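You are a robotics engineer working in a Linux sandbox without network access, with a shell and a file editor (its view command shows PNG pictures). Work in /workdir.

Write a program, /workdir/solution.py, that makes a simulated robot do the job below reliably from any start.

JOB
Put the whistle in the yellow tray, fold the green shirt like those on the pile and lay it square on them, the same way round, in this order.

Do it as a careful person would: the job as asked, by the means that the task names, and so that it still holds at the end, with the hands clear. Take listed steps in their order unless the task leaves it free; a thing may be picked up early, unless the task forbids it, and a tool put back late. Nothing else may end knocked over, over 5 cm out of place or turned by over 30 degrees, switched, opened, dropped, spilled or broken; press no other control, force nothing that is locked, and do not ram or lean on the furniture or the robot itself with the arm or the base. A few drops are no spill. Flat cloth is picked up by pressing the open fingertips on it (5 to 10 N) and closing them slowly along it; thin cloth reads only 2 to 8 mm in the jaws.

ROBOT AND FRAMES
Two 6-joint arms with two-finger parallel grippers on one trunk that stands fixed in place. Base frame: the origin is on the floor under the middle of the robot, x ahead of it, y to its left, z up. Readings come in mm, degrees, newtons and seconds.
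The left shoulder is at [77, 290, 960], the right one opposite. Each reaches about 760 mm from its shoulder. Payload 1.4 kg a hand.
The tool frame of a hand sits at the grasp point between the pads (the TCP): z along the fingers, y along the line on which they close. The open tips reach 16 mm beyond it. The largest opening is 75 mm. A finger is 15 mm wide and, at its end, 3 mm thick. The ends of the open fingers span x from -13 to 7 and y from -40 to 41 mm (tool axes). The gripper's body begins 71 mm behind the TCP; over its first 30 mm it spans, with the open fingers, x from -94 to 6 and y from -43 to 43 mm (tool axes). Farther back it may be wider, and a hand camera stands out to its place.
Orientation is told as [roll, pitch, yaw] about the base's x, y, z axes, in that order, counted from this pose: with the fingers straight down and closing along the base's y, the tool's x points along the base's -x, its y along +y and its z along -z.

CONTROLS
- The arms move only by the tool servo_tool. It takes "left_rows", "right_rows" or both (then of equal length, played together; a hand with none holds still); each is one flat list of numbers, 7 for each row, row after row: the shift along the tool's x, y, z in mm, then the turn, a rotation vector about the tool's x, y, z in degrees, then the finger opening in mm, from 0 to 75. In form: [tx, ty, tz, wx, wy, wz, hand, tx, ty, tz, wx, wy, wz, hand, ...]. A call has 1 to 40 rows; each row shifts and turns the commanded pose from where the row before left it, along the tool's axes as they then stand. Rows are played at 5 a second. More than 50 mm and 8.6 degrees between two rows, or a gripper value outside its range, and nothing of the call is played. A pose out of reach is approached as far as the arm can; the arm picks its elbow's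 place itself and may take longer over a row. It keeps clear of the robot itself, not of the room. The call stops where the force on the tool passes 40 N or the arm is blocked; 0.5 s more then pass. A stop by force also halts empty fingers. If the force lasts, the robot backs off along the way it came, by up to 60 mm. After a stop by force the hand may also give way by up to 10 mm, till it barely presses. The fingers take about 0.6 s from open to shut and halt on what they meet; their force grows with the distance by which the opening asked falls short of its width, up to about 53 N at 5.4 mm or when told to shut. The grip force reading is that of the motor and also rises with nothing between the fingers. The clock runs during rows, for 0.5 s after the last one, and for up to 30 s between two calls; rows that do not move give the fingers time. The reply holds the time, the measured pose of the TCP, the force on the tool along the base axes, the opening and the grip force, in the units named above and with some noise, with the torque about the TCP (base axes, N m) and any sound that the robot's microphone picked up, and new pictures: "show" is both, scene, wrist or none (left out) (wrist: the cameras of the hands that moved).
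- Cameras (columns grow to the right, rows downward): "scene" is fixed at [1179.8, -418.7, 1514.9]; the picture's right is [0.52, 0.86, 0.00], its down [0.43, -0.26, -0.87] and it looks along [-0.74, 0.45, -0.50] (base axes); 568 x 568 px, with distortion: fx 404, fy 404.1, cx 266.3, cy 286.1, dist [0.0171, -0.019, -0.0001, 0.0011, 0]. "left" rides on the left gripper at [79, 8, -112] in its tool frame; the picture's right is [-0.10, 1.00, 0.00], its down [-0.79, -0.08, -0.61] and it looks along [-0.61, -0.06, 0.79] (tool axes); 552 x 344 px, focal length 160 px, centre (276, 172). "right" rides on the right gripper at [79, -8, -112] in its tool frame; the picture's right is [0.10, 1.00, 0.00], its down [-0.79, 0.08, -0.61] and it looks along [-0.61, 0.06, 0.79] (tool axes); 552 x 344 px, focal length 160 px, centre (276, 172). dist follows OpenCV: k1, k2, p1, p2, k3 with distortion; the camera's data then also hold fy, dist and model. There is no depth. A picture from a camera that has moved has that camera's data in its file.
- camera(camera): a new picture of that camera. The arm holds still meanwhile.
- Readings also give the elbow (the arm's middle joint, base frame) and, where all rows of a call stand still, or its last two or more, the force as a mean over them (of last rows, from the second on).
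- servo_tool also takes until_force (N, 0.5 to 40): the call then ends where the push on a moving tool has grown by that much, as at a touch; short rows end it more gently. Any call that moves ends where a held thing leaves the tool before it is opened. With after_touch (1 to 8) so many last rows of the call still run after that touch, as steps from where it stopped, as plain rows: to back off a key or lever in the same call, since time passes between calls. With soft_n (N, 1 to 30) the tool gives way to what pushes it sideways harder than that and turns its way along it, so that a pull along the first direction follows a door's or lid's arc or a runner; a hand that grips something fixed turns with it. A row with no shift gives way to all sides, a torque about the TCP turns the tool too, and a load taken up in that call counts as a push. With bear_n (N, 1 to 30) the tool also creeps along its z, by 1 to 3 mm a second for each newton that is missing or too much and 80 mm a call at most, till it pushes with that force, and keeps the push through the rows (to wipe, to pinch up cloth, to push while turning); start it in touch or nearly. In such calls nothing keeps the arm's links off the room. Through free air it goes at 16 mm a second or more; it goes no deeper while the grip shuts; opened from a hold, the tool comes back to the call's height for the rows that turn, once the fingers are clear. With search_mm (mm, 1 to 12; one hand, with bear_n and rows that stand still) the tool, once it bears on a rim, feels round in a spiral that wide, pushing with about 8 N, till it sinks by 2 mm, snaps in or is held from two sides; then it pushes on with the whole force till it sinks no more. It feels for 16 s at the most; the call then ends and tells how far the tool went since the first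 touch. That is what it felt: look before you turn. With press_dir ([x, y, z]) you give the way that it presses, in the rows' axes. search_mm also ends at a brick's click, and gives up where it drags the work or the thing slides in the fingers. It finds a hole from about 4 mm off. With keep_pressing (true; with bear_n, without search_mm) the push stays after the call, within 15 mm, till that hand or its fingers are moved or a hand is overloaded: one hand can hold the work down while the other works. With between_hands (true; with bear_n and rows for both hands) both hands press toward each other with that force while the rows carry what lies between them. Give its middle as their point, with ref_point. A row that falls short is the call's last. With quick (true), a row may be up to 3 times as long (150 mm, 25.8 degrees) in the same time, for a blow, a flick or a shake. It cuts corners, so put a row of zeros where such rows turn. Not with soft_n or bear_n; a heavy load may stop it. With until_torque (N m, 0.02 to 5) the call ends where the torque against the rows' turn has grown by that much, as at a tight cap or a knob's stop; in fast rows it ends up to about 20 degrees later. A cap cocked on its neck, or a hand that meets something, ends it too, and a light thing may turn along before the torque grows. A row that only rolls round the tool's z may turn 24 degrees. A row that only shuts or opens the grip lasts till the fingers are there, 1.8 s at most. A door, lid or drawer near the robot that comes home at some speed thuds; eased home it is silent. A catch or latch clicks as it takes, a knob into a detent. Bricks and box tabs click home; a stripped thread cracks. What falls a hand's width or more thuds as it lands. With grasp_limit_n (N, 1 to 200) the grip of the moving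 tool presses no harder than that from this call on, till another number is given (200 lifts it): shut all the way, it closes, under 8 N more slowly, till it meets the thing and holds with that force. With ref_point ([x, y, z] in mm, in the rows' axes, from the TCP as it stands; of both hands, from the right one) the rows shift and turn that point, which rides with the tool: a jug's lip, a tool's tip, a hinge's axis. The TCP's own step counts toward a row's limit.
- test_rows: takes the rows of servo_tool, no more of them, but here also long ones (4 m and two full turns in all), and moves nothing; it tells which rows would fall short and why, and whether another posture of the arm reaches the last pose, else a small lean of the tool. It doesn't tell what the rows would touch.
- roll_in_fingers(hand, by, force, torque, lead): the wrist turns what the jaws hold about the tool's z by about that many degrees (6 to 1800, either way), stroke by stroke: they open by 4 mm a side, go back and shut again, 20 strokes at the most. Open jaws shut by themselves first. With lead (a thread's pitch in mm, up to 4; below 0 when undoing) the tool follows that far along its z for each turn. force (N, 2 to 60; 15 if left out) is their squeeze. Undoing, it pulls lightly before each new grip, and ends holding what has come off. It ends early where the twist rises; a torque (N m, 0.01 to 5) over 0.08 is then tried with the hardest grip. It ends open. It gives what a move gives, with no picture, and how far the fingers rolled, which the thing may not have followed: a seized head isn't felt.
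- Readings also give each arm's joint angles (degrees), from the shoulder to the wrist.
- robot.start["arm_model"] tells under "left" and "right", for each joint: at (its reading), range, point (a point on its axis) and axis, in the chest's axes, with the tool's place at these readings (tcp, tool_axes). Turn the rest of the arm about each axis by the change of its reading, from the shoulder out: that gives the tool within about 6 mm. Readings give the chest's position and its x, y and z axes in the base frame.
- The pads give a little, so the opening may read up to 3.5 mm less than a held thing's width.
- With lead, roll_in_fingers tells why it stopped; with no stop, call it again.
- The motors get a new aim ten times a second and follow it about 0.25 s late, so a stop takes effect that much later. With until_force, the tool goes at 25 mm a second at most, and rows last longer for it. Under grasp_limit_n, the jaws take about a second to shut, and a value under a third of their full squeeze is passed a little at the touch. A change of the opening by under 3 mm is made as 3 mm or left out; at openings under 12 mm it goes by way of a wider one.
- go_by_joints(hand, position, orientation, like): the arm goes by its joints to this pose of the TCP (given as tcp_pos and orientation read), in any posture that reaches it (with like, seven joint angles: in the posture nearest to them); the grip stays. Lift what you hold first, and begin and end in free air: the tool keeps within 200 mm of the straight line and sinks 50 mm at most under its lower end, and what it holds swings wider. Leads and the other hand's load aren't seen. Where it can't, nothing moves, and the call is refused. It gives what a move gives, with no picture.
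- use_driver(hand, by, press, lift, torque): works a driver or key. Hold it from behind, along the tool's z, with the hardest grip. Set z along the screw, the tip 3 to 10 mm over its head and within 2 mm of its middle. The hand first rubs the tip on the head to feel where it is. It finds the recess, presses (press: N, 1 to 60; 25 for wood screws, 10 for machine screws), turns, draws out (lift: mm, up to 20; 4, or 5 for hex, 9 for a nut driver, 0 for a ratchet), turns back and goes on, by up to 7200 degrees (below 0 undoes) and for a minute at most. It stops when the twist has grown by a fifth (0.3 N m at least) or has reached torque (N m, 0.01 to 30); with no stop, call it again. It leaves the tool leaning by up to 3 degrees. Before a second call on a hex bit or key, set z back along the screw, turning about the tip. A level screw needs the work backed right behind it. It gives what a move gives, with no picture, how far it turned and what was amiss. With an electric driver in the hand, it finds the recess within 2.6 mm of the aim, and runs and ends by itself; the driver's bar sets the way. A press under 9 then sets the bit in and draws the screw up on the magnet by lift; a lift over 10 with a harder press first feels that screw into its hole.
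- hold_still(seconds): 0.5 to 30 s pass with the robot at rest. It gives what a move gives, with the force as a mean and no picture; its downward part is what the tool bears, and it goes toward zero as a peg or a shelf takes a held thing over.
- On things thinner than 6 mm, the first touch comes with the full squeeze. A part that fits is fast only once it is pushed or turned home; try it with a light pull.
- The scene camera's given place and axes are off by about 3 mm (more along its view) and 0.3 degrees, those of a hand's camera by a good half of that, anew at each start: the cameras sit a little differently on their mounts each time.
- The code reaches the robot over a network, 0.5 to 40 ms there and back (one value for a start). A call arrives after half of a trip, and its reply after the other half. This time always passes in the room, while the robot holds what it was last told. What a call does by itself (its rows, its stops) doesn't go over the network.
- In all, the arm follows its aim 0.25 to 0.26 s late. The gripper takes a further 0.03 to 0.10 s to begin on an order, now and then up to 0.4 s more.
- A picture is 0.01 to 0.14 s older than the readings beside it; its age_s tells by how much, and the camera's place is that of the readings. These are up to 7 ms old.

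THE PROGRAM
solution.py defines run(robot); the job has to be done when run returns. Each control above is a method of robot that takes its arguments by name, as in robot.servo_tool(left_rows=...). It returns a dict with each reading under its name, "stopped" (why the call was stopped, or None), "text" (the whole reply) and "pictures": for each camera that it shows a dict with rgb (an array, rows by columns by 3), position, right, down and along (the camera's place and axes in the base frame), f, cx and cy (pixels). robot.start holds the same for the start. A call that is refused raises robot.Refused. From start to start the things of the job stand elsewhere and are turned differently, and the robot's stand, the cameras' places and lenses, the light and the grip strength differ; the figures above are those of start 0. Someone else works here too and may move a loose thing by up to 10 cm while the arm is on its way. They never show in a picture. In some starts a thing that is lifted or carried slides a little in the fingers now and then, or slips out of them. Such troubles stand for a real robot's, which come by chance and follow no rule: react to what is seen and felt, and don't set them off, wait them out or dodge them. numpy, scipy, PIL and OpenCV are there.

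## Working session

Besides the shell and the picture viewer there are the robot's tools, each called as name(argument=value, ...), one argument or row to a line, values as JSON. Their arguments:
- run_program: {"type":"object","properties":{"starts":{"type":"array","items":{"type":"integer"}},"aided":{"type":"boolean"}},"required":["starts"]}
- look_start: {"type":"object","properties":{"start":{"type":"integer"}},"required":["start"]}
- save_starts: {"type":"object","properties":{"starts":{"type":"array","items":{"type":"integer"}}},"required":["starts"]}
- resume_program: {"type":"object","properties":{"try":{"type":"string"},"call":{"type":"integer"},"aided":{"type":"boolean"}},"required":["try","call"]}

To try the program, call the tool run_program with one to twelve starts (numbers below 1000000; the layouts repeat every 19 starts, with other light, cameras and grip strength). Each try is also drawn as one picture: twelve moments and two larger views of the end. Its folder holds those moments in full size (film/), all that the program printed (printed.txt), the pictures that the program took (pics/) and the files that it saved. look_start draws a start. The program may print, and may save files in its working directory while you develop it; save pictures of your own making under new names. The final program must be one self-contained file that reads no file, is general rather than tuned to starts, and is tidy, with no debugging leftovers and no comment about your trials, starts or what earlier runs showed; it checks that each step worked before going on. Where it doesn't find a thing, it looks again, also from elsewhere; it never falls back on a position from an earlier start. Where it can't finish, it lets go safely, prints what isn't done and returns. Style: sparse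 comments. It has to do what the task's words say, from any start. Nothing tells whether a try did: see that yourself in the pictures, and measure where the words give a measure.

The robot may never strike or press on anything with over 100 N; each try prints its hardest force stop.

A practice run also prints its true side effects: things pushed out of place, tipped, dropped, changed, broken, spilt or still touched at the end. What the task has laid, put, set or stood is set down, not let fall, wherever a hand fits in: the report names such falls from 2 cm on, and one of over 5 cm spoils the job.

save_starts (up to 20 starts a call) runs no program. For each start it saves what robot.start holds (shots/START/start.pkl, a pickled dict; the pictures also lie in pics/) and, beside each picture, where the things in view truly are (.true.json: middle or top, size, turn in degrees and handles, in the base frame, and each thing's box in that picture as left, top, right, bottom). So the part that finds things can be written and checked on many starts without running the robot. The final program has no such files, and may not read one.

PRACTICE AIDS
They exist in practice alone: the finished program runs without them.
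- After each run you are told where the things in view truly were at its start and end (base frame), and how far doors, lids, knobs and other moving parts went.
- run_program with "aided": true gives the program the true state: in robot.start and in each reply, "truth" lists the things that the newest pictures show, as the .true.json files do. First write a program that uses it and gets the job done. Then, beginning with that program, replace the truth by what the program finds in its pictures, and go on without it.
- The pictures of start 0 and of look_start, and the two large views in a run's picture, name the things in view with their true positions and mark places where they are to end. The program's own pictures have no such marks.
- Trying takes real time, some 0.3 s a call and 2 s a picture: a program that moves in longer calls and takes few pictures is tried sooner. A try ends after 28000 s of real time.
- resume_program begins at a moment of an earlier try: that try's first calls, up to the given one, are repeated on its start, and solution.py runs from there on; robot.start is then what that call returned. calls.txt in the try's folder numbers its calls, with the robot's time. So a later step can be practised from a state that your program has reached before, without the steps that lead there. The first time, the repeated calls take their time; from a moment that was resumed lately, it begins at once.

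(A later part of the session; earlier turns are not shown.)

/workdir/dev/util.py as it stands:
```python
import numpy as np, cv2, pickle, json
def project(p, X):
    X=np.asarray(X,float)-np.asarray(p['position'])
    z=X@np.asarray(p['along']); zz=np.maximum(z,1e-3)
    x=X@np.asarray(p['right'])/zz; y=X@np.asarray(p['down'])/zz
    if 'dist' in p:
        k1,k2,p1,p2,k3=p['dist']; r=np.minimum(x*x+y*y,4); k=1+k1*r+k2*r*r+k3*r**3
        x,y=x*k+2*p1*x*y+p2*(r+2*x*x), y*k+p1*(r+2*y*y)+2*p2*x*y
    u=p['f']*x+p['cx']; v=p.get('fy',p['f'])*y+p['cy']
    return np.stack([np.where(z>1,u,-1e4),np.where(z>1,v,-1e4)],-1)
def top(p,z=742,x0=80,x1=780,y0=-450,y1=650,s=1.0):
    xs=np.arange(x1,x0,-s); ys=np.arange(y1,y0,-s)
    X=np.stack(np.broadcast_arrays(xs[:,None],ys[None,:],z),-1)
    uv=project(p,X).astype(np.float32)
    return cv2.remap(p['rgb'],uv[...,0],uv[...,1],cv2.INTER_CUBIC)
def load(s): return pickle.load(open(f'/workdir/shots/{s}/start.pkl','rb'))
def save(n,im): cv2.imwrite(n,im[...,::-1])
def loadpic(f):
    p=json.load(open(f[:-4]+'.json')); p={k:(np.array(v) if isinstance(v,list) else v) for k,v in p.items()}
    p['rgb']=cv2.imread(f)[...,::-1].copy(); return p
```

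View /workdir/dev/t.png

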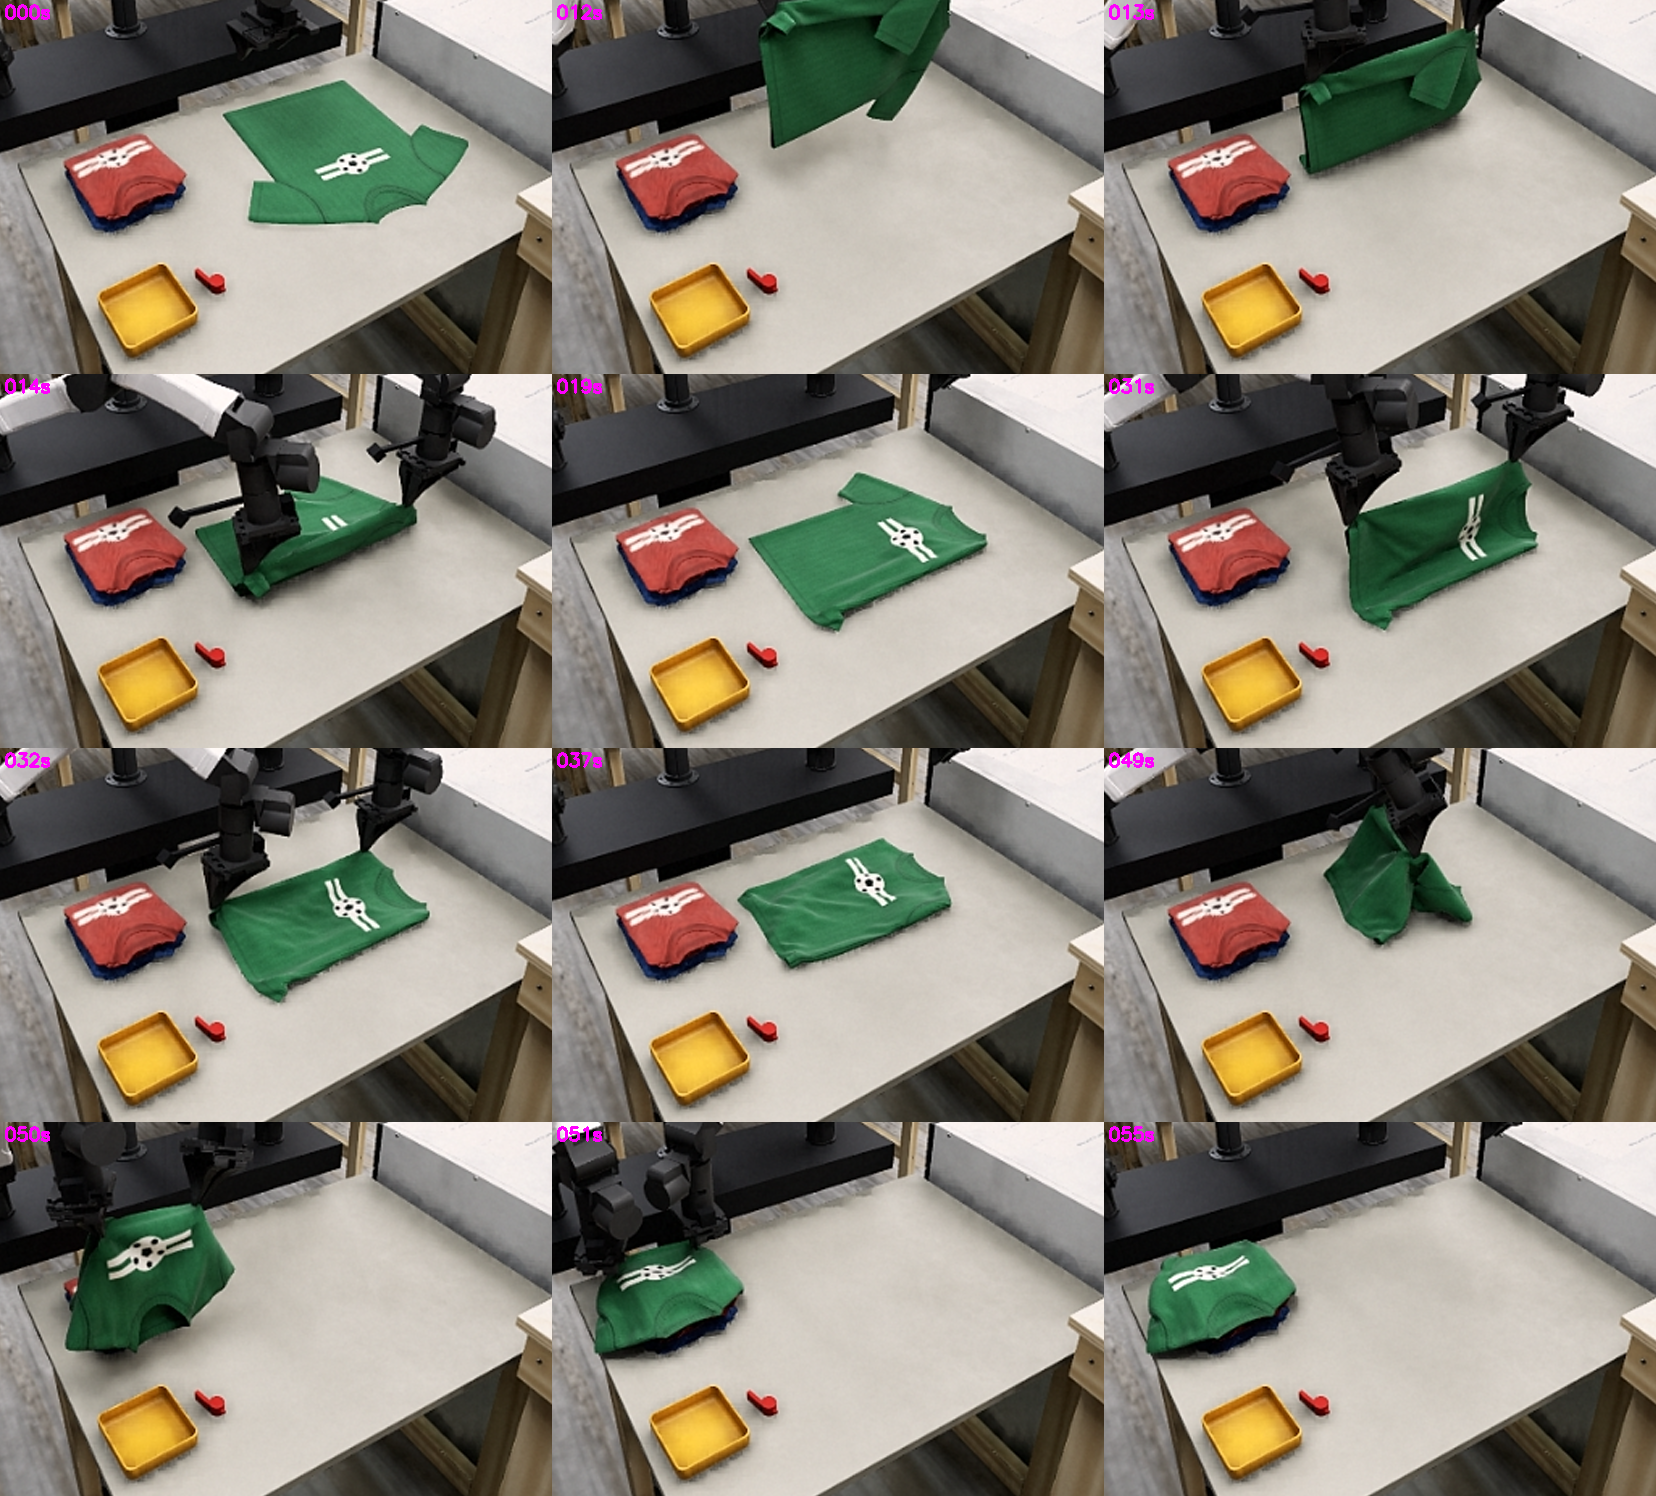

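```bash
cd /workdir/dev; python3 sheet.py ../runs/007_start5 s $(ls ../runs/007_start5/pics | grep scene.png | cut -c1-3 | tail -9 | sed 's/^0*//'); cp t.png t2.png; python3 sheet.py ../runs/007_start18 s $(ls ../runs/007_start18/pics | grep scene.png | cut -c1-3 | sed -n 3,8p | sed 's/^0*//')
```

```text
(no output)
```

View /workdir/dev/t2.png

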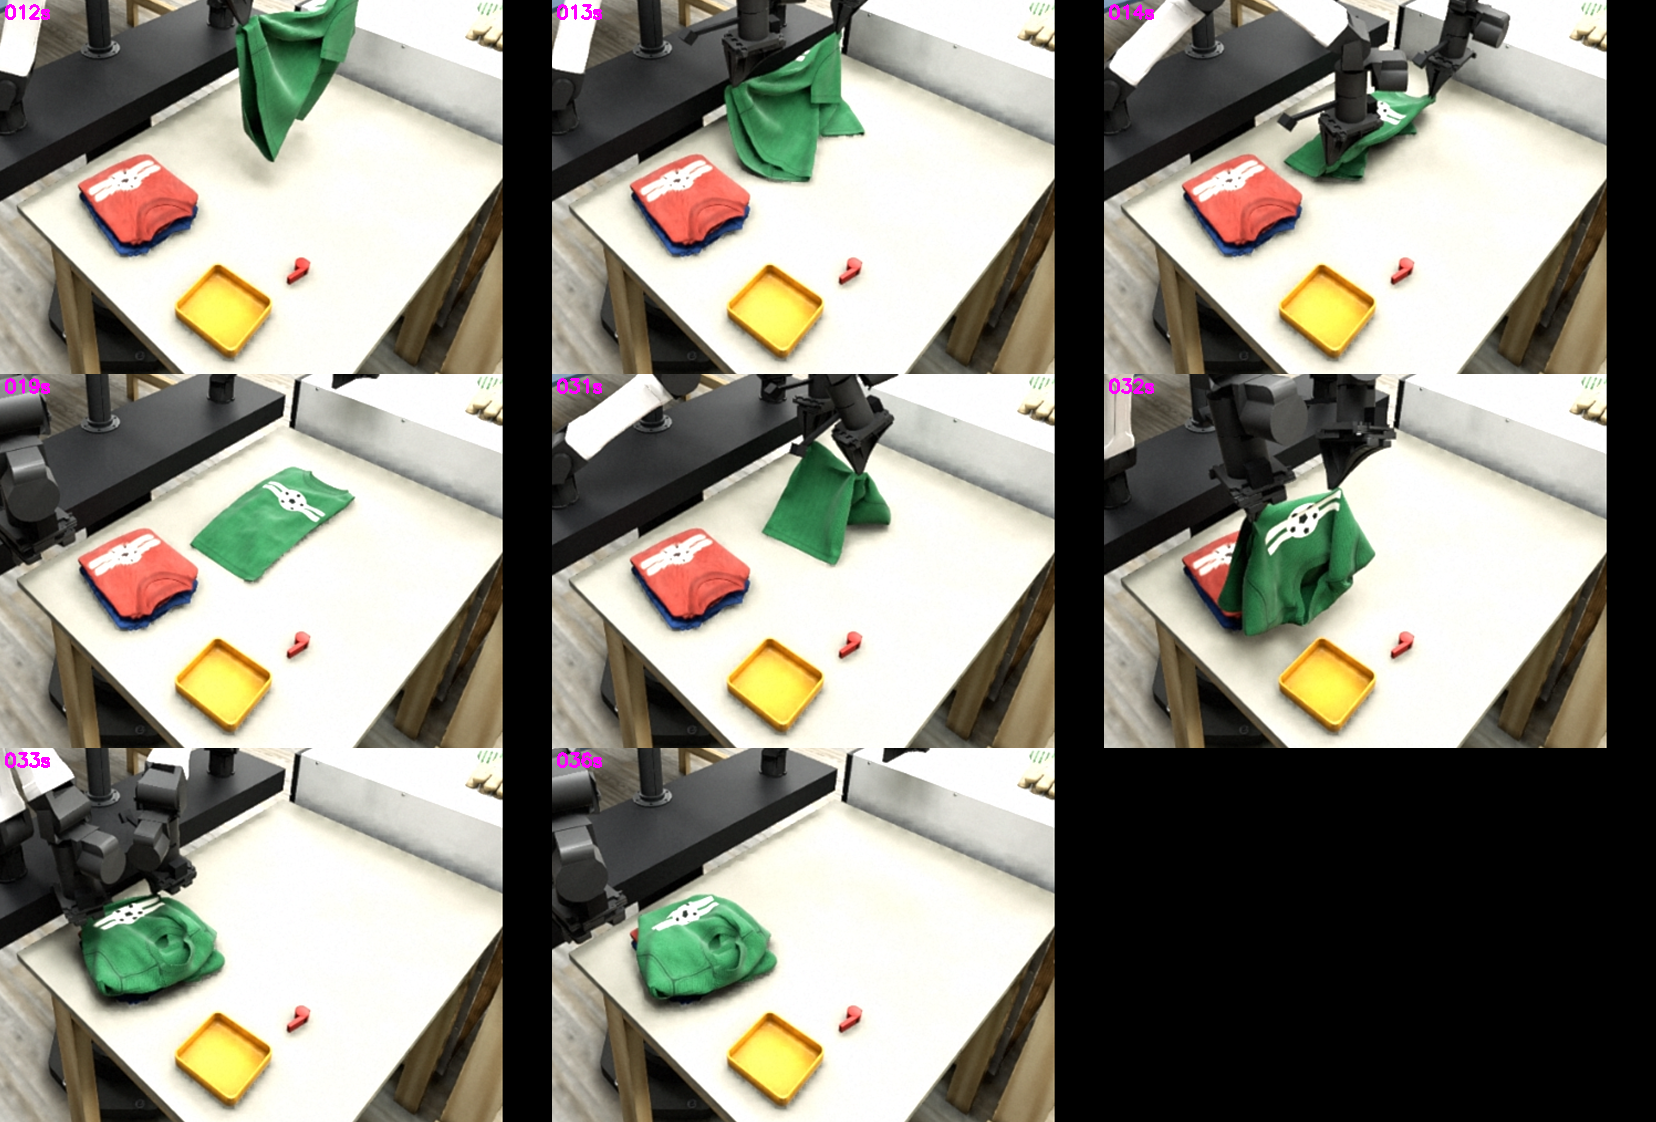

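View /workdir/dev/t.png

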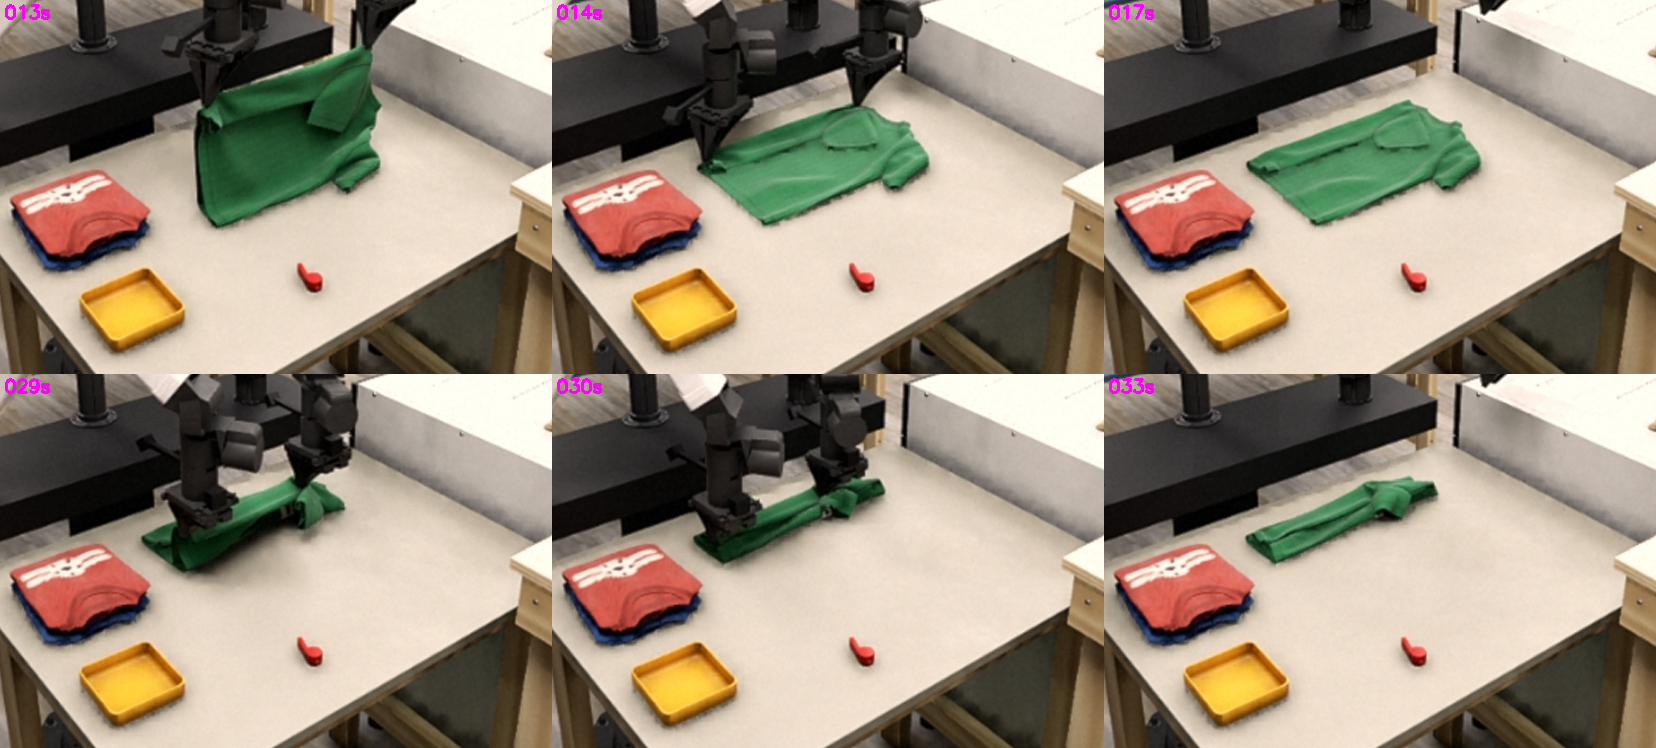

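```bash
cd /workdir; ls; cat dev/base.py; nproc; free -g
```

```text
dev
pics
runs
shots
solution.py
start0
import numpy as np, cv2, time, builtins
from scipy.spatial.transform import Rotation as Rot
from scipy import ndimage
np.set_printoptions(precision=1,suppress=True,linewidth=160)
_f=open('log.txt','w')
def print(*a): builtins.print(*a,file=_f,flush=True)
def extra(t): return ' | '.join(l for l in t.split('\n') if not l.startswith(('left_','right_','time','chest','left joints allow','right joints allow','stops so','pictures')))
L,R='left','right'
R0=np.diag([-1.,1,-1]); Z=np.array([0,0,1.])
def ori(r,p,y): return Rot.from_euler('xyz',[r,p,y],degrees=True).as_matrix()@R0
def eul(M): return Rot.from_matrix(M@R0).as_euler('xyz',degrees=True)
def rv(M): return Rot.from_matrix(M).as_rotvec(degrees=True)
def rm(w): return Rot.from_rotvec(w,degrees=True).as_matrix()
def wrap(a): return (a+180)%360-180
def dot(a,b): return (a*b).sum(-1)
def unit(a): return a/np.linalg.norm(a,axis=-1,keepdims=True)
BASE={L:np.array([60,300.,960]),R:np.array([60,-300.,960])}
RADII=np.array([48,48,48,37,37,37,37,53,44,33,32,14,14,14,14,26,10,12,17.])
def posture(h,tip,M):
    x,y,z=M[...,0],M[...,1],M[...,2]; p=tip-16*z
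    W=p-166.3*z-44*x; e=unit((W-BASE[h])*[1,1,0]); n=np.cross(Z,e)
    l=unit(z-dot(z,n)[...,None]*n); k=np.cross(l,n); P=W-74*l; S=BASE[h]+20*e
    D=np.linalg.norm(P-S,axis=-1); v=unit(P-S); a=(264**2+D*D-252.3**2)/(2*D)
    E=S+a[...,None]*v+np.sqrt(np.maximum(264**2-a*a,0))[...,None]*np.cross(v,n)
    f=unit(P-E); up=np.cross(f,n)
    j4=np.degrees(np.arctan2(-dot(l,up),dot(l,f)))-13.8
    j6=np.degrees(np.arctan2(dot(y,k),-dot(x,k)))
    E2=E+42*up; B=p-88*z-44*x
    C=[S+(E-S)*t for t in (.5,.75,1)]+[E2+(P-E2)*t for t in (.1,.3,.5,.7)]+[P,W,W+63*k,W+45*z]
    C+=[B+s*y+t*x for s in (-21,21) for t in (-32,32)]+[p-50*z-10*x,p,p+79*x-112*z,p+25*x-112*z]
    C=np.stack(C,-2); H=C[...,7:,:]
    bar=(np.hypot(np.maximum(H[...,0]-170,0),np.maximum(H[...,2]-864,0))-RADII[7:]).min(-1)
    t=np.clip(dot(C[...,-2,:]-S,unit(E-S)),-60,264); own=np.linalg.norm(C[...,-2,:]-S-t[...,None]*unit(E-S),axis=-1)-70
    low=C[...,-2,2]-12-755
    over=np.stack([D-505,150-D,abs(j4)-83,(abs(j6)-112),8-bar,-own,-low],-1)
    return C,30*np.maximum(over,0).sum(-1)
def crowding(A,B):
    d2=(A*A).sum(-1)[:,None,:,None]+(B*B).sum(-1)[None,:,None,:]-2*np.einsum('aik,bjk->abij',A,B,optimize=True)
    return (np.sqrt(np.maximum(d2,0))-RADII[:,None]-RADII).min((2,3))
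LEANS=np.arange(-24,85,4.)
def pinch_oris(at,yaw,other,w=.5):
    c={}
    for h in (L,R):
        if h not in at: c[h]=(None,other[h][None],np.zeros(1)); continue
        g=np.array([(dy,pit) for dy in range(-90,91,8) for pit in range(-12,43,4)]); g[:,0]+=2
        M=Rot.from_euler('xyz',np.c_[0*g[:,0],-g[:,1],yaw[h]+g[:,0]],degrees=True).as_matrix()@R0
        C,bad=posture(h,at[h],M); cost=bad+posture(h,at[h]+25*Z,M)[1]+((w*g[:,0])**2+g[:,1]**2)/20
        k=np.argsort(cost)[:120]; c[h]=(M[k],C[k],cost[k])
    gap=crowding(c[L][1],c[R][1]); cost=c[L][2][:,None]+c[R][2]+10*np.maximum(0,25-gap)
    i=dict(zip((L,R),np.unravel_index(cost.argmin(),cost.shape)))
    print('pinch ori',{h:(at[h],eul(c[h][0][i[h]])) for h in at},'cost %.0f gap %.0f'%(cost.min(),gap[i[L],i[R]]))
    return {h:c[h][0][i[h]] for h in at}
class Bot:
    def __init__(s,robot):
        s.r=robot; s.last=robot.start; s.g={h:min(75,s.last[h+'_gripper_width']) for h in (L,R)}; s.yaw={h:s.last[h+'_orientation'][2] for h in (L,R)}
    def pos(s,h): return np.array(s.last[h+'_tcp_pos'])
    def rot(s,h): return ori(*s.last[h+'_orientation'])
    def tip(s,h): return s.pos(h)+16*s.rot(h)[:,2]
    def play(s,paths,show=None,**kw):
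        N=len(next(iter(paths.values())))
        cur={h:(s.pos(h),s.rot(h)) for h in paths}
        rows={h:[] for h in paths}
        for i in range(N):
            n=max(int(np.ceil(max(np.linalg.norm(paths[h][i][0]-cur[h][0])/48,np.linalg.norm(rv(cur[h][1].T@paths[h][i][1]))/8,1e-6))) for h in paths)
            for h in paths:
                p,M,g=paths[h][i]; w=rv(cur[h][1].T@M)/n; d=(p-cur[h][0])/n; Q=cur[h][1]
                for _ in range(n):
                    rows[h].append([*(Q.T@d),*w,g]); Q=Q@rm(w)
                cur[h]=(p,M); s.g[h]=g
        N=len(rows[h])
        for i in range(0,N,40):
            k=dict(kw)
            if show and i+40>=N: k['show']=show
            s.last=s.r.servo_tool(**{h+'_rows':[float(v) for r in rows[h][i:i+40] for v in r] for h in rows},**k)
            if extra(s.last['text']): print('TEXT',extra(s.last['text']))
            if s.last['stopped']: break
        return s.last
    def carry(s,way,yaw=None,end=None,grip=None,step=25,**kw):
        s.yaw.update(yaw or {}); end=end or {}
        for h in end: s.yaw[h]=eul(end[h])[2]
        K=len(next(iter(way.values())))
        pts={h:np.array([s.tip(h)]+[np.array(p,float) for p in way.get(h,[s.tip(h)]*K)]) for h in (L,R)}
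        seg=np.max([np.linalg.norm(np.diff(P,axis=0),axis=1) for P in pts.values()],axis=0)
        ts=np.concatenate([i+np.arange(1,n+1)/n for i,n in enumerate(np.maximum(1,np.ceil(seg/step)).astype(int))]); n=len(ts)
        X,M,C,cost={},{},{},{}
        for h,P in pts.items():
            X[h]=np.stack([np.interp(ts,np.arange(len(P)),P[:,k]) for k in range(3)],1)
            M0=s.rot(h); M1=end.get(h,ori(0,0,s.yaw[h])) if h in way else M0
            ramp=np.minimum(1,np.arange(1,n+1)/(n if h not in end else max(1,(ts<=max(1,K-1)).sum())))
            Ms=rm(ramp[:,None]*rv(M1@M0.T))@M0
            ax=unit(np.cross(X[h]-BASE[h],Z))
            M[h]=rm((ax[:,None]*LEANS[:,None]).reshape(-1,3)).reshape(n,-1,3,3)@Ms[:,None]
            C[h],bad=posture(h,X[h][:,None],M[h]); cost[h]=bad+LEANS**2/50
            if h not in way: cost[h]=np.tile(1e6*abs(LEANS),(n,1))
            if h in end: cost[h][-1]+=1e3*abs(LEANS)
        acc=1e6*(abs(LEANS)[:,None]+abs(LEANS)); hist=[]; gaps=[]
        for i in range(n):
            gaps.append(crowding(C[L][i],C[R][i]))
            acc=ndimage.minimum_filter(acc,5,mode='nearest')+cost[L][i][:,None]+cost[R][i]+10*np.maximum(0,22-gaps[-1]); hist.append(acc)
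        k=np.array(np.unravel_index(acc.argmin(),acc.shape)); ks=[k]
        for a in hist[-2::-1]:
            lo=np.maximum(k-2,0); w=a[lo[0]:k[0]+3,lo[1]:k[1]+3]; k=lo+np.unravel_index(w.argmin(),w.shape); ks.append(k)
        ks=np.array(ks[::-1]); paths={}; worst={}
        for j,h in enumerate((L,R)):
            if h not in way: continue
            g=s.g[h] if grip is None else grip
            Ms=M[h][np.arange(n),ks[:,j]]; worst[h]=posture(h,X[h],Ms)[1].max()/30
            paths[h]=[(x-16*m[:,2],m,g) for x,m in zip(X[h],Ms)]
        gap=min(g[tuple(k)] for g,k in zip(gaps,ks))
        if gap<15 or max(worst.values())>3: print('  plan gap %.0f'%gap,{h:round(v) for h,v in worst.items()},{h:pts[h][-1] for h in way})
        return s.play(paths,**kw)
    def fingers(s,hs,gs,**kw):
        s.last=s.r.servo_tool(**{h+'_rows':[float(v) for g in gs for v in (0,0,0,0,0,0,g)] for h in hs},**kw)
        for h in hs: s.g[h]=gs[-1]
        if extra(s.last['text']): print('TEXT',extra(s.last['text']))
    def pinch(s,at,yaw,opening=30,z=742,force=7,w=.5):
        P={h:np.array([*p,z]) for h,p in at.items()}
        M=pinch_oris(P,yaw,{h:posture(h,s.tip(h),s.rot(h))[0] for h in (L,R)},w)
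        s.carry({h:[p+100*Z,p+40*Z] for h,p in P.items()},end=M,grip=opening,step=40)
        s.carry({h:[p+8*Z] for h,p in P.items()},end=M,step=15)
        for h in at:
            for t in range(3):
                d=[float(v) for v in s.rot(h).T@-Z]
                s.fingers([h],[opening]*9,bear_n=force,press_dir=d); s.log('bear',h)
                s.fingers([h],list(np.arange(opening-6,11,-6.))+[0],bear_n=force,press_dir=d)
                s.fingers([h],[0]); s.log('pinched',h)
                if s.last[h+'_gripper_width']>1: break
                s.carry({h:[P[h]+15*Z,P[h]+15*Z,P[h]+8*Z]},end={h:M[h]},grip=opening)
    def release(s,hs,opening=22,away=None):
        s.log('release',*hs)
        s.fingers(hs,[opening,opening])
        s.carry({h:[s.tip(h)+15*Z+(away or {}).get(h,0),s.tip(h)+80*Z+(away or {}).get(h,0)] for h in hs},step=20)
    def park(s,**kw):
        s.carry({L:[[300,430,930]],R:[[300,-400,930]]},yaw={L:0,R:0},step=48,**kw)
    def log(s,tag,*hs):
        for h in hs:
            print(f"{tag:8s} t={s.last['time']:.0f} {h[0]} tip",s.tip(h).round(),'ori',np.round(s.last[h+'_orientation']),'F',np.round(s.last.get(h+'_mean force',s.last[h+'_wrist_force'])),'w',s.last[h+'_gripper_width'])
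def thing(r,name):
    return next((t for t in r['truth'] if t['name']==name),None)
def shirt_frame(t):
    c=np.array(t['own_corners'])[:,:2]; o=(c[0]+c[1])/2; v=(c[0]-c[1]); v/=np.linalg.norm(v); u=np.array([v[1],-v[0]])
    return o,u,v
def ang(u): return np.degrees(np.arctan2(u[1],u[0]))
def dirn(a): return np.array([np.cos(np.radians(a)),np.sin(np.radians(a))])
def report(r):
    t=thing(r,'green soccer shirt'); print('TRUTH',{k:np.round(t[k],2).tolist() for k in ('own_corners','neck','top_z','lies_open')} if t else None); return t
def way(*ps): return {h:[p[h] for p in ps] for h in ps[0]}
2
               total        used        free      shared  buff/cache   available
Mem:               3           0           3           0           0           3
Swap:              0           0           0
```

```bash
cd /workdir; cat dev/e5.py; cat dev/util.py dev/sheet.py dev/fake.py; ls runs runs/007*
```

```text
T=742
def run(robot):
    t0=time.time()
    b=Bot(robot); f=robot.start['pictures']['scene']['f']
    V={404.0:'U',503.9:'Z',578.6:'F',406.0:'F'}[f]
    o,u,v=shirt_frame(thing(robot.start,'green soccer shirt'))
    pile=thing(robot.start,'folded red soccer shirt'); pc=np.array(pile['centre'][:2]); pa=pile['yaw']+90; pu=dirn(pa)
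    U={R:18,L:352}; a0=ang(u)
    b.pinch({h:o+u*U[h]-90*v for h in U},{L:a0,R:a0})
    yh=max(pc[1]+125,-60)
    def pair(c,a,z,d): return {L:[*(c+d/2*dirn(a)),z],R:[*(c-d/2*dirn(a)),z]}
    def line(x,z): return pair(np.array([x,yh+185]),90,T+z,334)
    c0=o+185*u-90*v; c1=np.array([400,yh+185])
    y0={h:b.yaw[h] for h in U}
    b.carry(way(pair(c0,a0,T+40,334),pair(c0+(c1-c0)*.2,a0+20,T+130,334),pair(c0+(c1-c0)*.5,a0+45,T+240,334),pair(c0+(c1-c0)*.75,a0+70,T+320,334),line(400,345)),yaw={L:90,R:min(y0[R]+90,120)},show='scene'); b.log('up',L,R)
    def mid(c,a,z,d=150): return pair(c,a+90,z,d)
    if V=='U':
        b.carry(way(line(230,340),line(260,290),line(350,200)),step=20,show='scene')
        b.carry(way(line(420,120),line(490,50)),step=15,show='scene')
        b.carry(way(line(530,35),line(550,8)),step=15)
        b.release([L,R]); b.park(show='scene'); t=report(b.last)
        b.pinch({h:np.array([365,yh+U[h]]) for h in U},{L:90,R:90})
        b.carry(way(line(400,70),line(480,150)),step=15,show='scene'); b.log('up',L,R)
        b.carry(way(line(440,115),line(370,50)),step=15,show='scene')
        b.carry(way(line(300,35),line(260,8)),step=15)
        xs=350
    elif V=='Z':
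        b.carry(way(line(440,335),line(400,300),line(330,230),line(255,170)),step=15,show='scene')
        b.carry(way(line(300,130),line(380,55)),step=15,show='scene')
        b.carry(way(line(420,35),line(445,8)),step=15)
        xs=355
    else:
        b.carry(way(line(540,340),line(500,290),line(400,190)),step=20,show='scene')
        b.carry(way(line(290,80),line(235,8)),step=15,show='scene')
        b.release([L,R]); b.park(show='scene'); t=report(b.last)
        c=np.array(t['own_corners'])[:,:2]; xf=(c[0][0]+c[3][0]-140-60)/2
        P={R:c[0]+[-14,16],L:c[3]+[-22,-28]}
        b.pinch(P,{L:0,R:0})
        def arc(k): return {h:[xf+(p[0]-xf)*np.cos(np.radians(k)),p[1],T+8+.8*(p[0]-xf)*np.sin(np.radians(k))] for h,p in P.items()}
        b.carry(way(*[arc(k) for k in (15,40,65,90)]),step=15,show='scene')
        b.carry(way(*[arc(k) for k in (115,140,160,175)]),step=15,show='scene')
        xs=xf-88
    b.release([L,R]); b.park(show='scene'); t=report(b.last)
    if V!='F':
        ym=yh+198
        b.pinch({R:np.array([xs+75,ym]),L:np.array([xs-75,ym])},{L:0,R:0},w=.1)
        c0=np.array([xs,ym]); y0=dict(b.yaw)
        b.carry(way(mid(c0,90,T+60),mid(c0,90,T+150)),step=15,show='scene')
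        b.carry(way(mid(c0+[20,-30],70,T+220),mid(c0+[40,-100],40,T+260),mid(pc+pu*130+[0,80],pa,781+220),mid(pc+pu*130,pa,781+215)),yaw={h:np.clip(y0[h]-90,-70,70) for h in U},step=20,show='scene'); b.log('up',L,R)
        b.carry(way(mid(pc+pu*80,pa,781+175),mid(pc-pu*30,pa,781+70),mid(pc-pu*90,pa,781+15)),step=15,show='scene')
    else:
        yh=(t['own_corners'][0][1]+t['own_corners'][1][1])/2
        b.pinch({L:np.array([xs+72,yh+16]),R:np.array([xs-72,yh+16])},{L:-90,R:90})
        def hem(y,z): return pair(np.array([xs,y]),0,T+z,144)
        b.carry(way(hem(yh,60),hem(yh-60,120),hem(yh-70,170)),step=15,show='scene')
        b.carry(way(hem(yh+30,170),hem(yh+120,130),hem(yh+200,60),hem(yh+230,18)),step=15,show='scene')
    b.release([L,R]); b.park(show='scene'); report(b.last)
    print('wall',time.time()-t0)
import numpy as np, cv2, pickle, json
def project(p, X):
    X=np.asarray(X,float)-np.asarray(p['position'])
    z=X@np.asarray(p['along']); zz=np.maximum(z,1e-3)
    x=X@np.asarray(p['right'])/zz; y=X@np.asarray(p['down'])/zz
    if 'dist' in p:
        k1,k2,p1,p2,k3=p['dist']; r=np.minimum(x*x+y*y,4); k=1+k1*r+k2*r*r+k3*r**3
        x,y=x*k+2*p1*x*y+p2*(r+2*x*x), y*k+p1*(r+2*y*y)+2*p2*x*y
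    u=p['f']*x+p['cx']; v=p.get('fy',p['f'])*y+p['cy']
    return np.stack([np.where(z>1,u,-1e4),np.where(z>1,v,-1e4)],-1)
def top(p,z=742,x0=80,x1=780,y0=-450,y1=650,s=1.0):
    xs=np.arange(x1,x0,-s); ys=np.arange(y1,y0,-s)
    X=np.stack(np.broadcast_arrays(xs[:,None],ys[None,:],z),-1)
    uv=project(p,X).astype(np.float32)
    return cv2.remap(p['rgb'],uv[...,0],uv[...,1],cv2.INTER_CUBIC)
def load(s): return pickle.load(open(f'/workdir/shots/{s}/start.pkl','rb'))
def save(n,im): cv2.imwrite(n,im[...,::-1])
def loadpic(f):
    p=json.load(open(f[:-4]+'.json')); p={k:(np.array(v) if isinstance(v,list) else v) for k,v in p.items()}
    p['rgb']=cv2.imread(f)[...,::-1].copy(); return p
import sys,glob,cv2,numpy as np
from util import *
# usage: sheet.py run mode [ids]   mode: s (scene crop), t (top view), l / r (wrist)
run=glob.glob(f'/workdir/runs/{int(sys.argv[1]):03d}_*')[0] if sys.argv[1].isdigit() else sys.argv[1]
ims=[]
ids=[int(a) for a in sys.argv[3:]]
for f in sorted(glob.glob(run+'/pics/*.png')):
    n,cam=f.split('/')[-1][:-4].split('_')[:2]
    if ids and int(n) not in ids: continue
    for m in sys.argv[2]:
        if {'s':'scene','t':'scene','l':'left','r':'right'}[m]!=cam: continue
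        p=loadpic(f)
        if m=='t': im=top(p,742,110,760,-400,560,960/552)
        elif m=='s':
            uv=project(p,[[x,y,z] for x in(170,650) for y in(-280,460) for z in (740,900)]); a=uv.min(0);b=uv.max(0);c=(a+b)/2;k=min(552/(b-a)[0],374/(b-a)[1])
            im=cv2.warpAffine(p['rgb'],np.array([[k,0,276-k*c[0]],[0,k,187-k*c[1]]]),(552,374),flags=cv2.INTER_CUBIC)
        else: im=p['rgb']
        o=np.zeros((374,552,3),np.uint8); o[:min(374,im.shape[0]),:min(552,im.shape[1])]=im[:374,:552]
        cv2.putText(o,n+m,(4,18),0,.6,(255,0,255),2); ims.append(o)
C=3 if len(ims)>4 else 2
while len(ims)%C: ims.append(ims[0]*0)
save('/workdir/dev/t.png',np.vstack([np.hstack(ims[i:i+C]) for i in range(0,len(ims),C)]))
import sys,json,pickle,numpy as np,os
os.makedirs('/tmp/fake',exist_ok=True); src=open('/workdir/solution.py').read(); os.chdir('/tmp/fake')
ns={}; exec(src,ns); ori,eul,rm=ns['ori'],ns['eul'],ns['rm']
class Fake:
    class Refused(Exception): pass
    def __init__(s,n):
        s.start=pickle.load(open(f'/workdir/shots/{n}/start.pkl','rb')); s.start['truth']=json.load(open(f'/workdir/shots/{n}/pics/000_scene.true.json'))['things']; s.st=dict(s.start,text='')
    def servo_tool(s,**k):
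        s.st=dict(s.st); n=0
        for h in('left','right'):
            if h+'_rows' not in k: continue
            r=np.reshape(k[h+'_rows'],(-1,7)); n=len(r); assert n<=40
            p=np.array(s.st[h+'_tcp_pos']); M=ori(*s.st[h+'_orientation'])
            for x in r:
                assert np.linalg.norm(x[:3])<=50 and np.linalg.norm(x[3:6])<=8.6
                p=p+M@x[:3]; M=M@rm(x[3:6])
            s.st[h+'_tcp_pos']=list(p); s.st[h+'_orientation']=list(eul(M)); s.st[h+'_gripper_width']=max(3,r[-1,6])
        s.st['time']+=.5+.2*n
        return s.st
for n in sys.argv[1:]:
    ns['print']('=== start',n); ns['run'](Fake(n))
runs:
002_start5
003_start0
004_start0
004_start5
005_start5
006_start0
006_start2
006_start5
007_start0
007_start18
007_start5

runs/007_start0:
calls.txt
film
film.png
log.txt
pics
printed.txt
solution.py

runs/007_start18:
calls.txt
film
film.png
log.txt
pics
printed.txt
solution.py

runs/007_start5:
calls.txt
film
film.png
log.txt
pics
printed.txt
solution.py
```

View /workdir/start0/pics/000_scene.png

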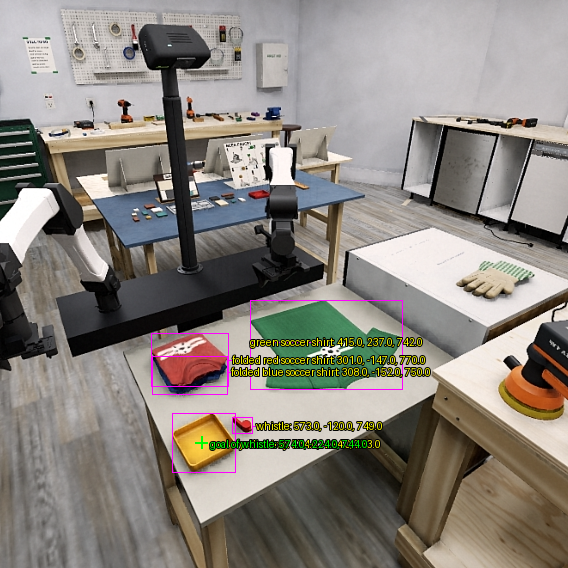

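```bash
cd /workdir/dev; python3 sheet.py ../runs/007_start18 s; cp t.png t1.png; python3 sheet.py ../runs/007_start0 s; cp t.png t2.png; python3 sheet.py ../runs/007_start5 s; cp t.png t3.png; cut -c1-200 ../runs/007_start0/log.txt | head -60
```

```text
pinch ori {'right': (array([221.6, 160.9, 742. ]), array([ -0. ,  12. , -20.4])), 'left': (array([554.6, 135.4, 742. ]), array([  0. , -16. ,  -4.4]))} cost 23 gap 27
  plan gap 10 {'left': 0, 'right': 0} {'right': array([221.6, 160.9, 782. ]), 'left': array([554.6, 135.4, 782. ])}
bear     t=9 r tip [220. 161. 749.] ori [ -0.  13. -20.] F [ 0. -2.  9.] w 29.5
pinched  t=16 r tip [218. 166. 748.] ori [  1.  14. -20.] F [ 2.  0. 10.] w 3.6
bear     t=19 l tip [553. 136. 743.] ori [  0. -16.  -4.] F [-2.  0.  7.] w 29.5
pinched  t=26 l tip [556. 135. 743.] ori [  0. -16.  -4.] F [-2.  1. 10.] w 4.0
up       t=31 l tip [ 399.  330. 1080.] ori [-20.  -2.  90.] F [ 1. -1. -1.] w 4.0
up       t=31 r tip [ 395.    2. 1085.] ori [-18. -27.  75.] F [6. 6. 5.] w 3.2
release  t=42 l tip [551. 331. 749.] ori [ 0.  0. 90.] F [-8. -1.  2.] w 4.0
release  t=42 r tip [550.  -3. 753.] ori [-13. -16.  72.] F [-8. -4.  1.] w 3.2
TRUTH {'own_corners': [[317.0, -18.0, 742.0], [577.0, -2.0, 742.0], [450.0, 255.0, 741.0], [249.0, 290.0, 745.0]], 'neck': [482.0, 358.0, 742.0], 'top_z': 763.0, 'lies_open': 0.82}
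pinch ori {'right': (array([365.,  -4., 742.]), array([ 0.,  0., 90.])), 'left': (array([365., 330., 742.]), array([ 0.,  0., 90.]))} cost 0 gap 133
bear     t=63 r tip [365.  -5. 743.] ori [ 0.  0. 90.] F [-0.  1.  8.] w 30.2
pinched  t=67 r tip [367.  -7. 743.] ori [-1.  1. 90.] F [-0.  0. 10.] w 1.4
bear     t=69 l tip [364. 329. 740.] ori [ 0.  0. 90.] F [-1.  1.  7.] w 29.9
pinched  t=76 l tip [368. 327. 740.] ori [-1.  1. 90.] F [-1.  0. 10.] w 4.3
up       t=80 l tip [479. 330. 887.] ori [ 0. -0. 90.] F [-6. -1. -2.] w 4.0
up       t=80 r tip [479.  -3. 884.] ori [-9. -8. 91.] F [-10.  -6.  -1.] w 1.4
release  t=85 l tip [261. 330. 750.] ori [-0. -0. 90.] F [-0. -1.  3.] w 4.0
release  t=85 r tip [259.  -3. 748.] ori [ 0. -0. 90.] F [ 3.  2. -2.] w 1.4
TRUTH {'own_corners': [[310.0, -13.0, 742.0], [480.0, -24.0, 753.0], [441.0, 247.0, 741.0], [361.0, 296.0, 741.0]], 'neck': [369.0, 354.0, 742.0], 'top_z': 767.0, 'lies_open': 0.73}
pinch ori {'right': (array([425., 176., 742.]), array([  0., -28.,  64.])), 'left': (array([275., 176., 742.]), array([-0.,  4., 88.]))} cost 46 gap 28
bear     t=100 r tip [426. 177. 750.] ori [  0. -28.  64.] F [-2. -2.  9.] w 30.2
pinched  t=108 r tip [429. 183. 750.] ori [ -0. -30.  64.] F [-4. -5. 10.] w 3.2
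bear     t=110 l tip [276. 175. 742.] ori [ 0.  4. 88.] F [-2.  2.  9.] w 29.9
pinched  t=113 l tip [280. 171. 742.] ori [-1.  5. 88.] F [-0.  2.  6.] w 1.8
up       t=122 l tip [423. -62. 993.] ori [-19. -20.   2.] F [ 7. -7.  3.] w 1.8
up       t=122 r tip [ 435. -211.  997.] ori [  6.  -7. -26.] F [3. 0. 0.] w 3.2
release  t=127 l tip [208. -80. 796.] ori [-0. -0. -2.] F [-3.  6.  1.] w 1.8
release  t=127 r tip [ 218. -226.  797.] ori [  0.   0. -26.] F [ 3. -1. -0.] w 3.2
TRUTH {'own_corners': [[350.0, -87.0, 783.0], [292.0, -240.0, 755.0], [345.0, -246.0, 745.0], [336.0, -70.0, 790.0]], 'neck': [395.0, -162.0, 782.0], 'top_z': 812.0, 'lies_open': 0.4}
wall 787.3199331760406
```

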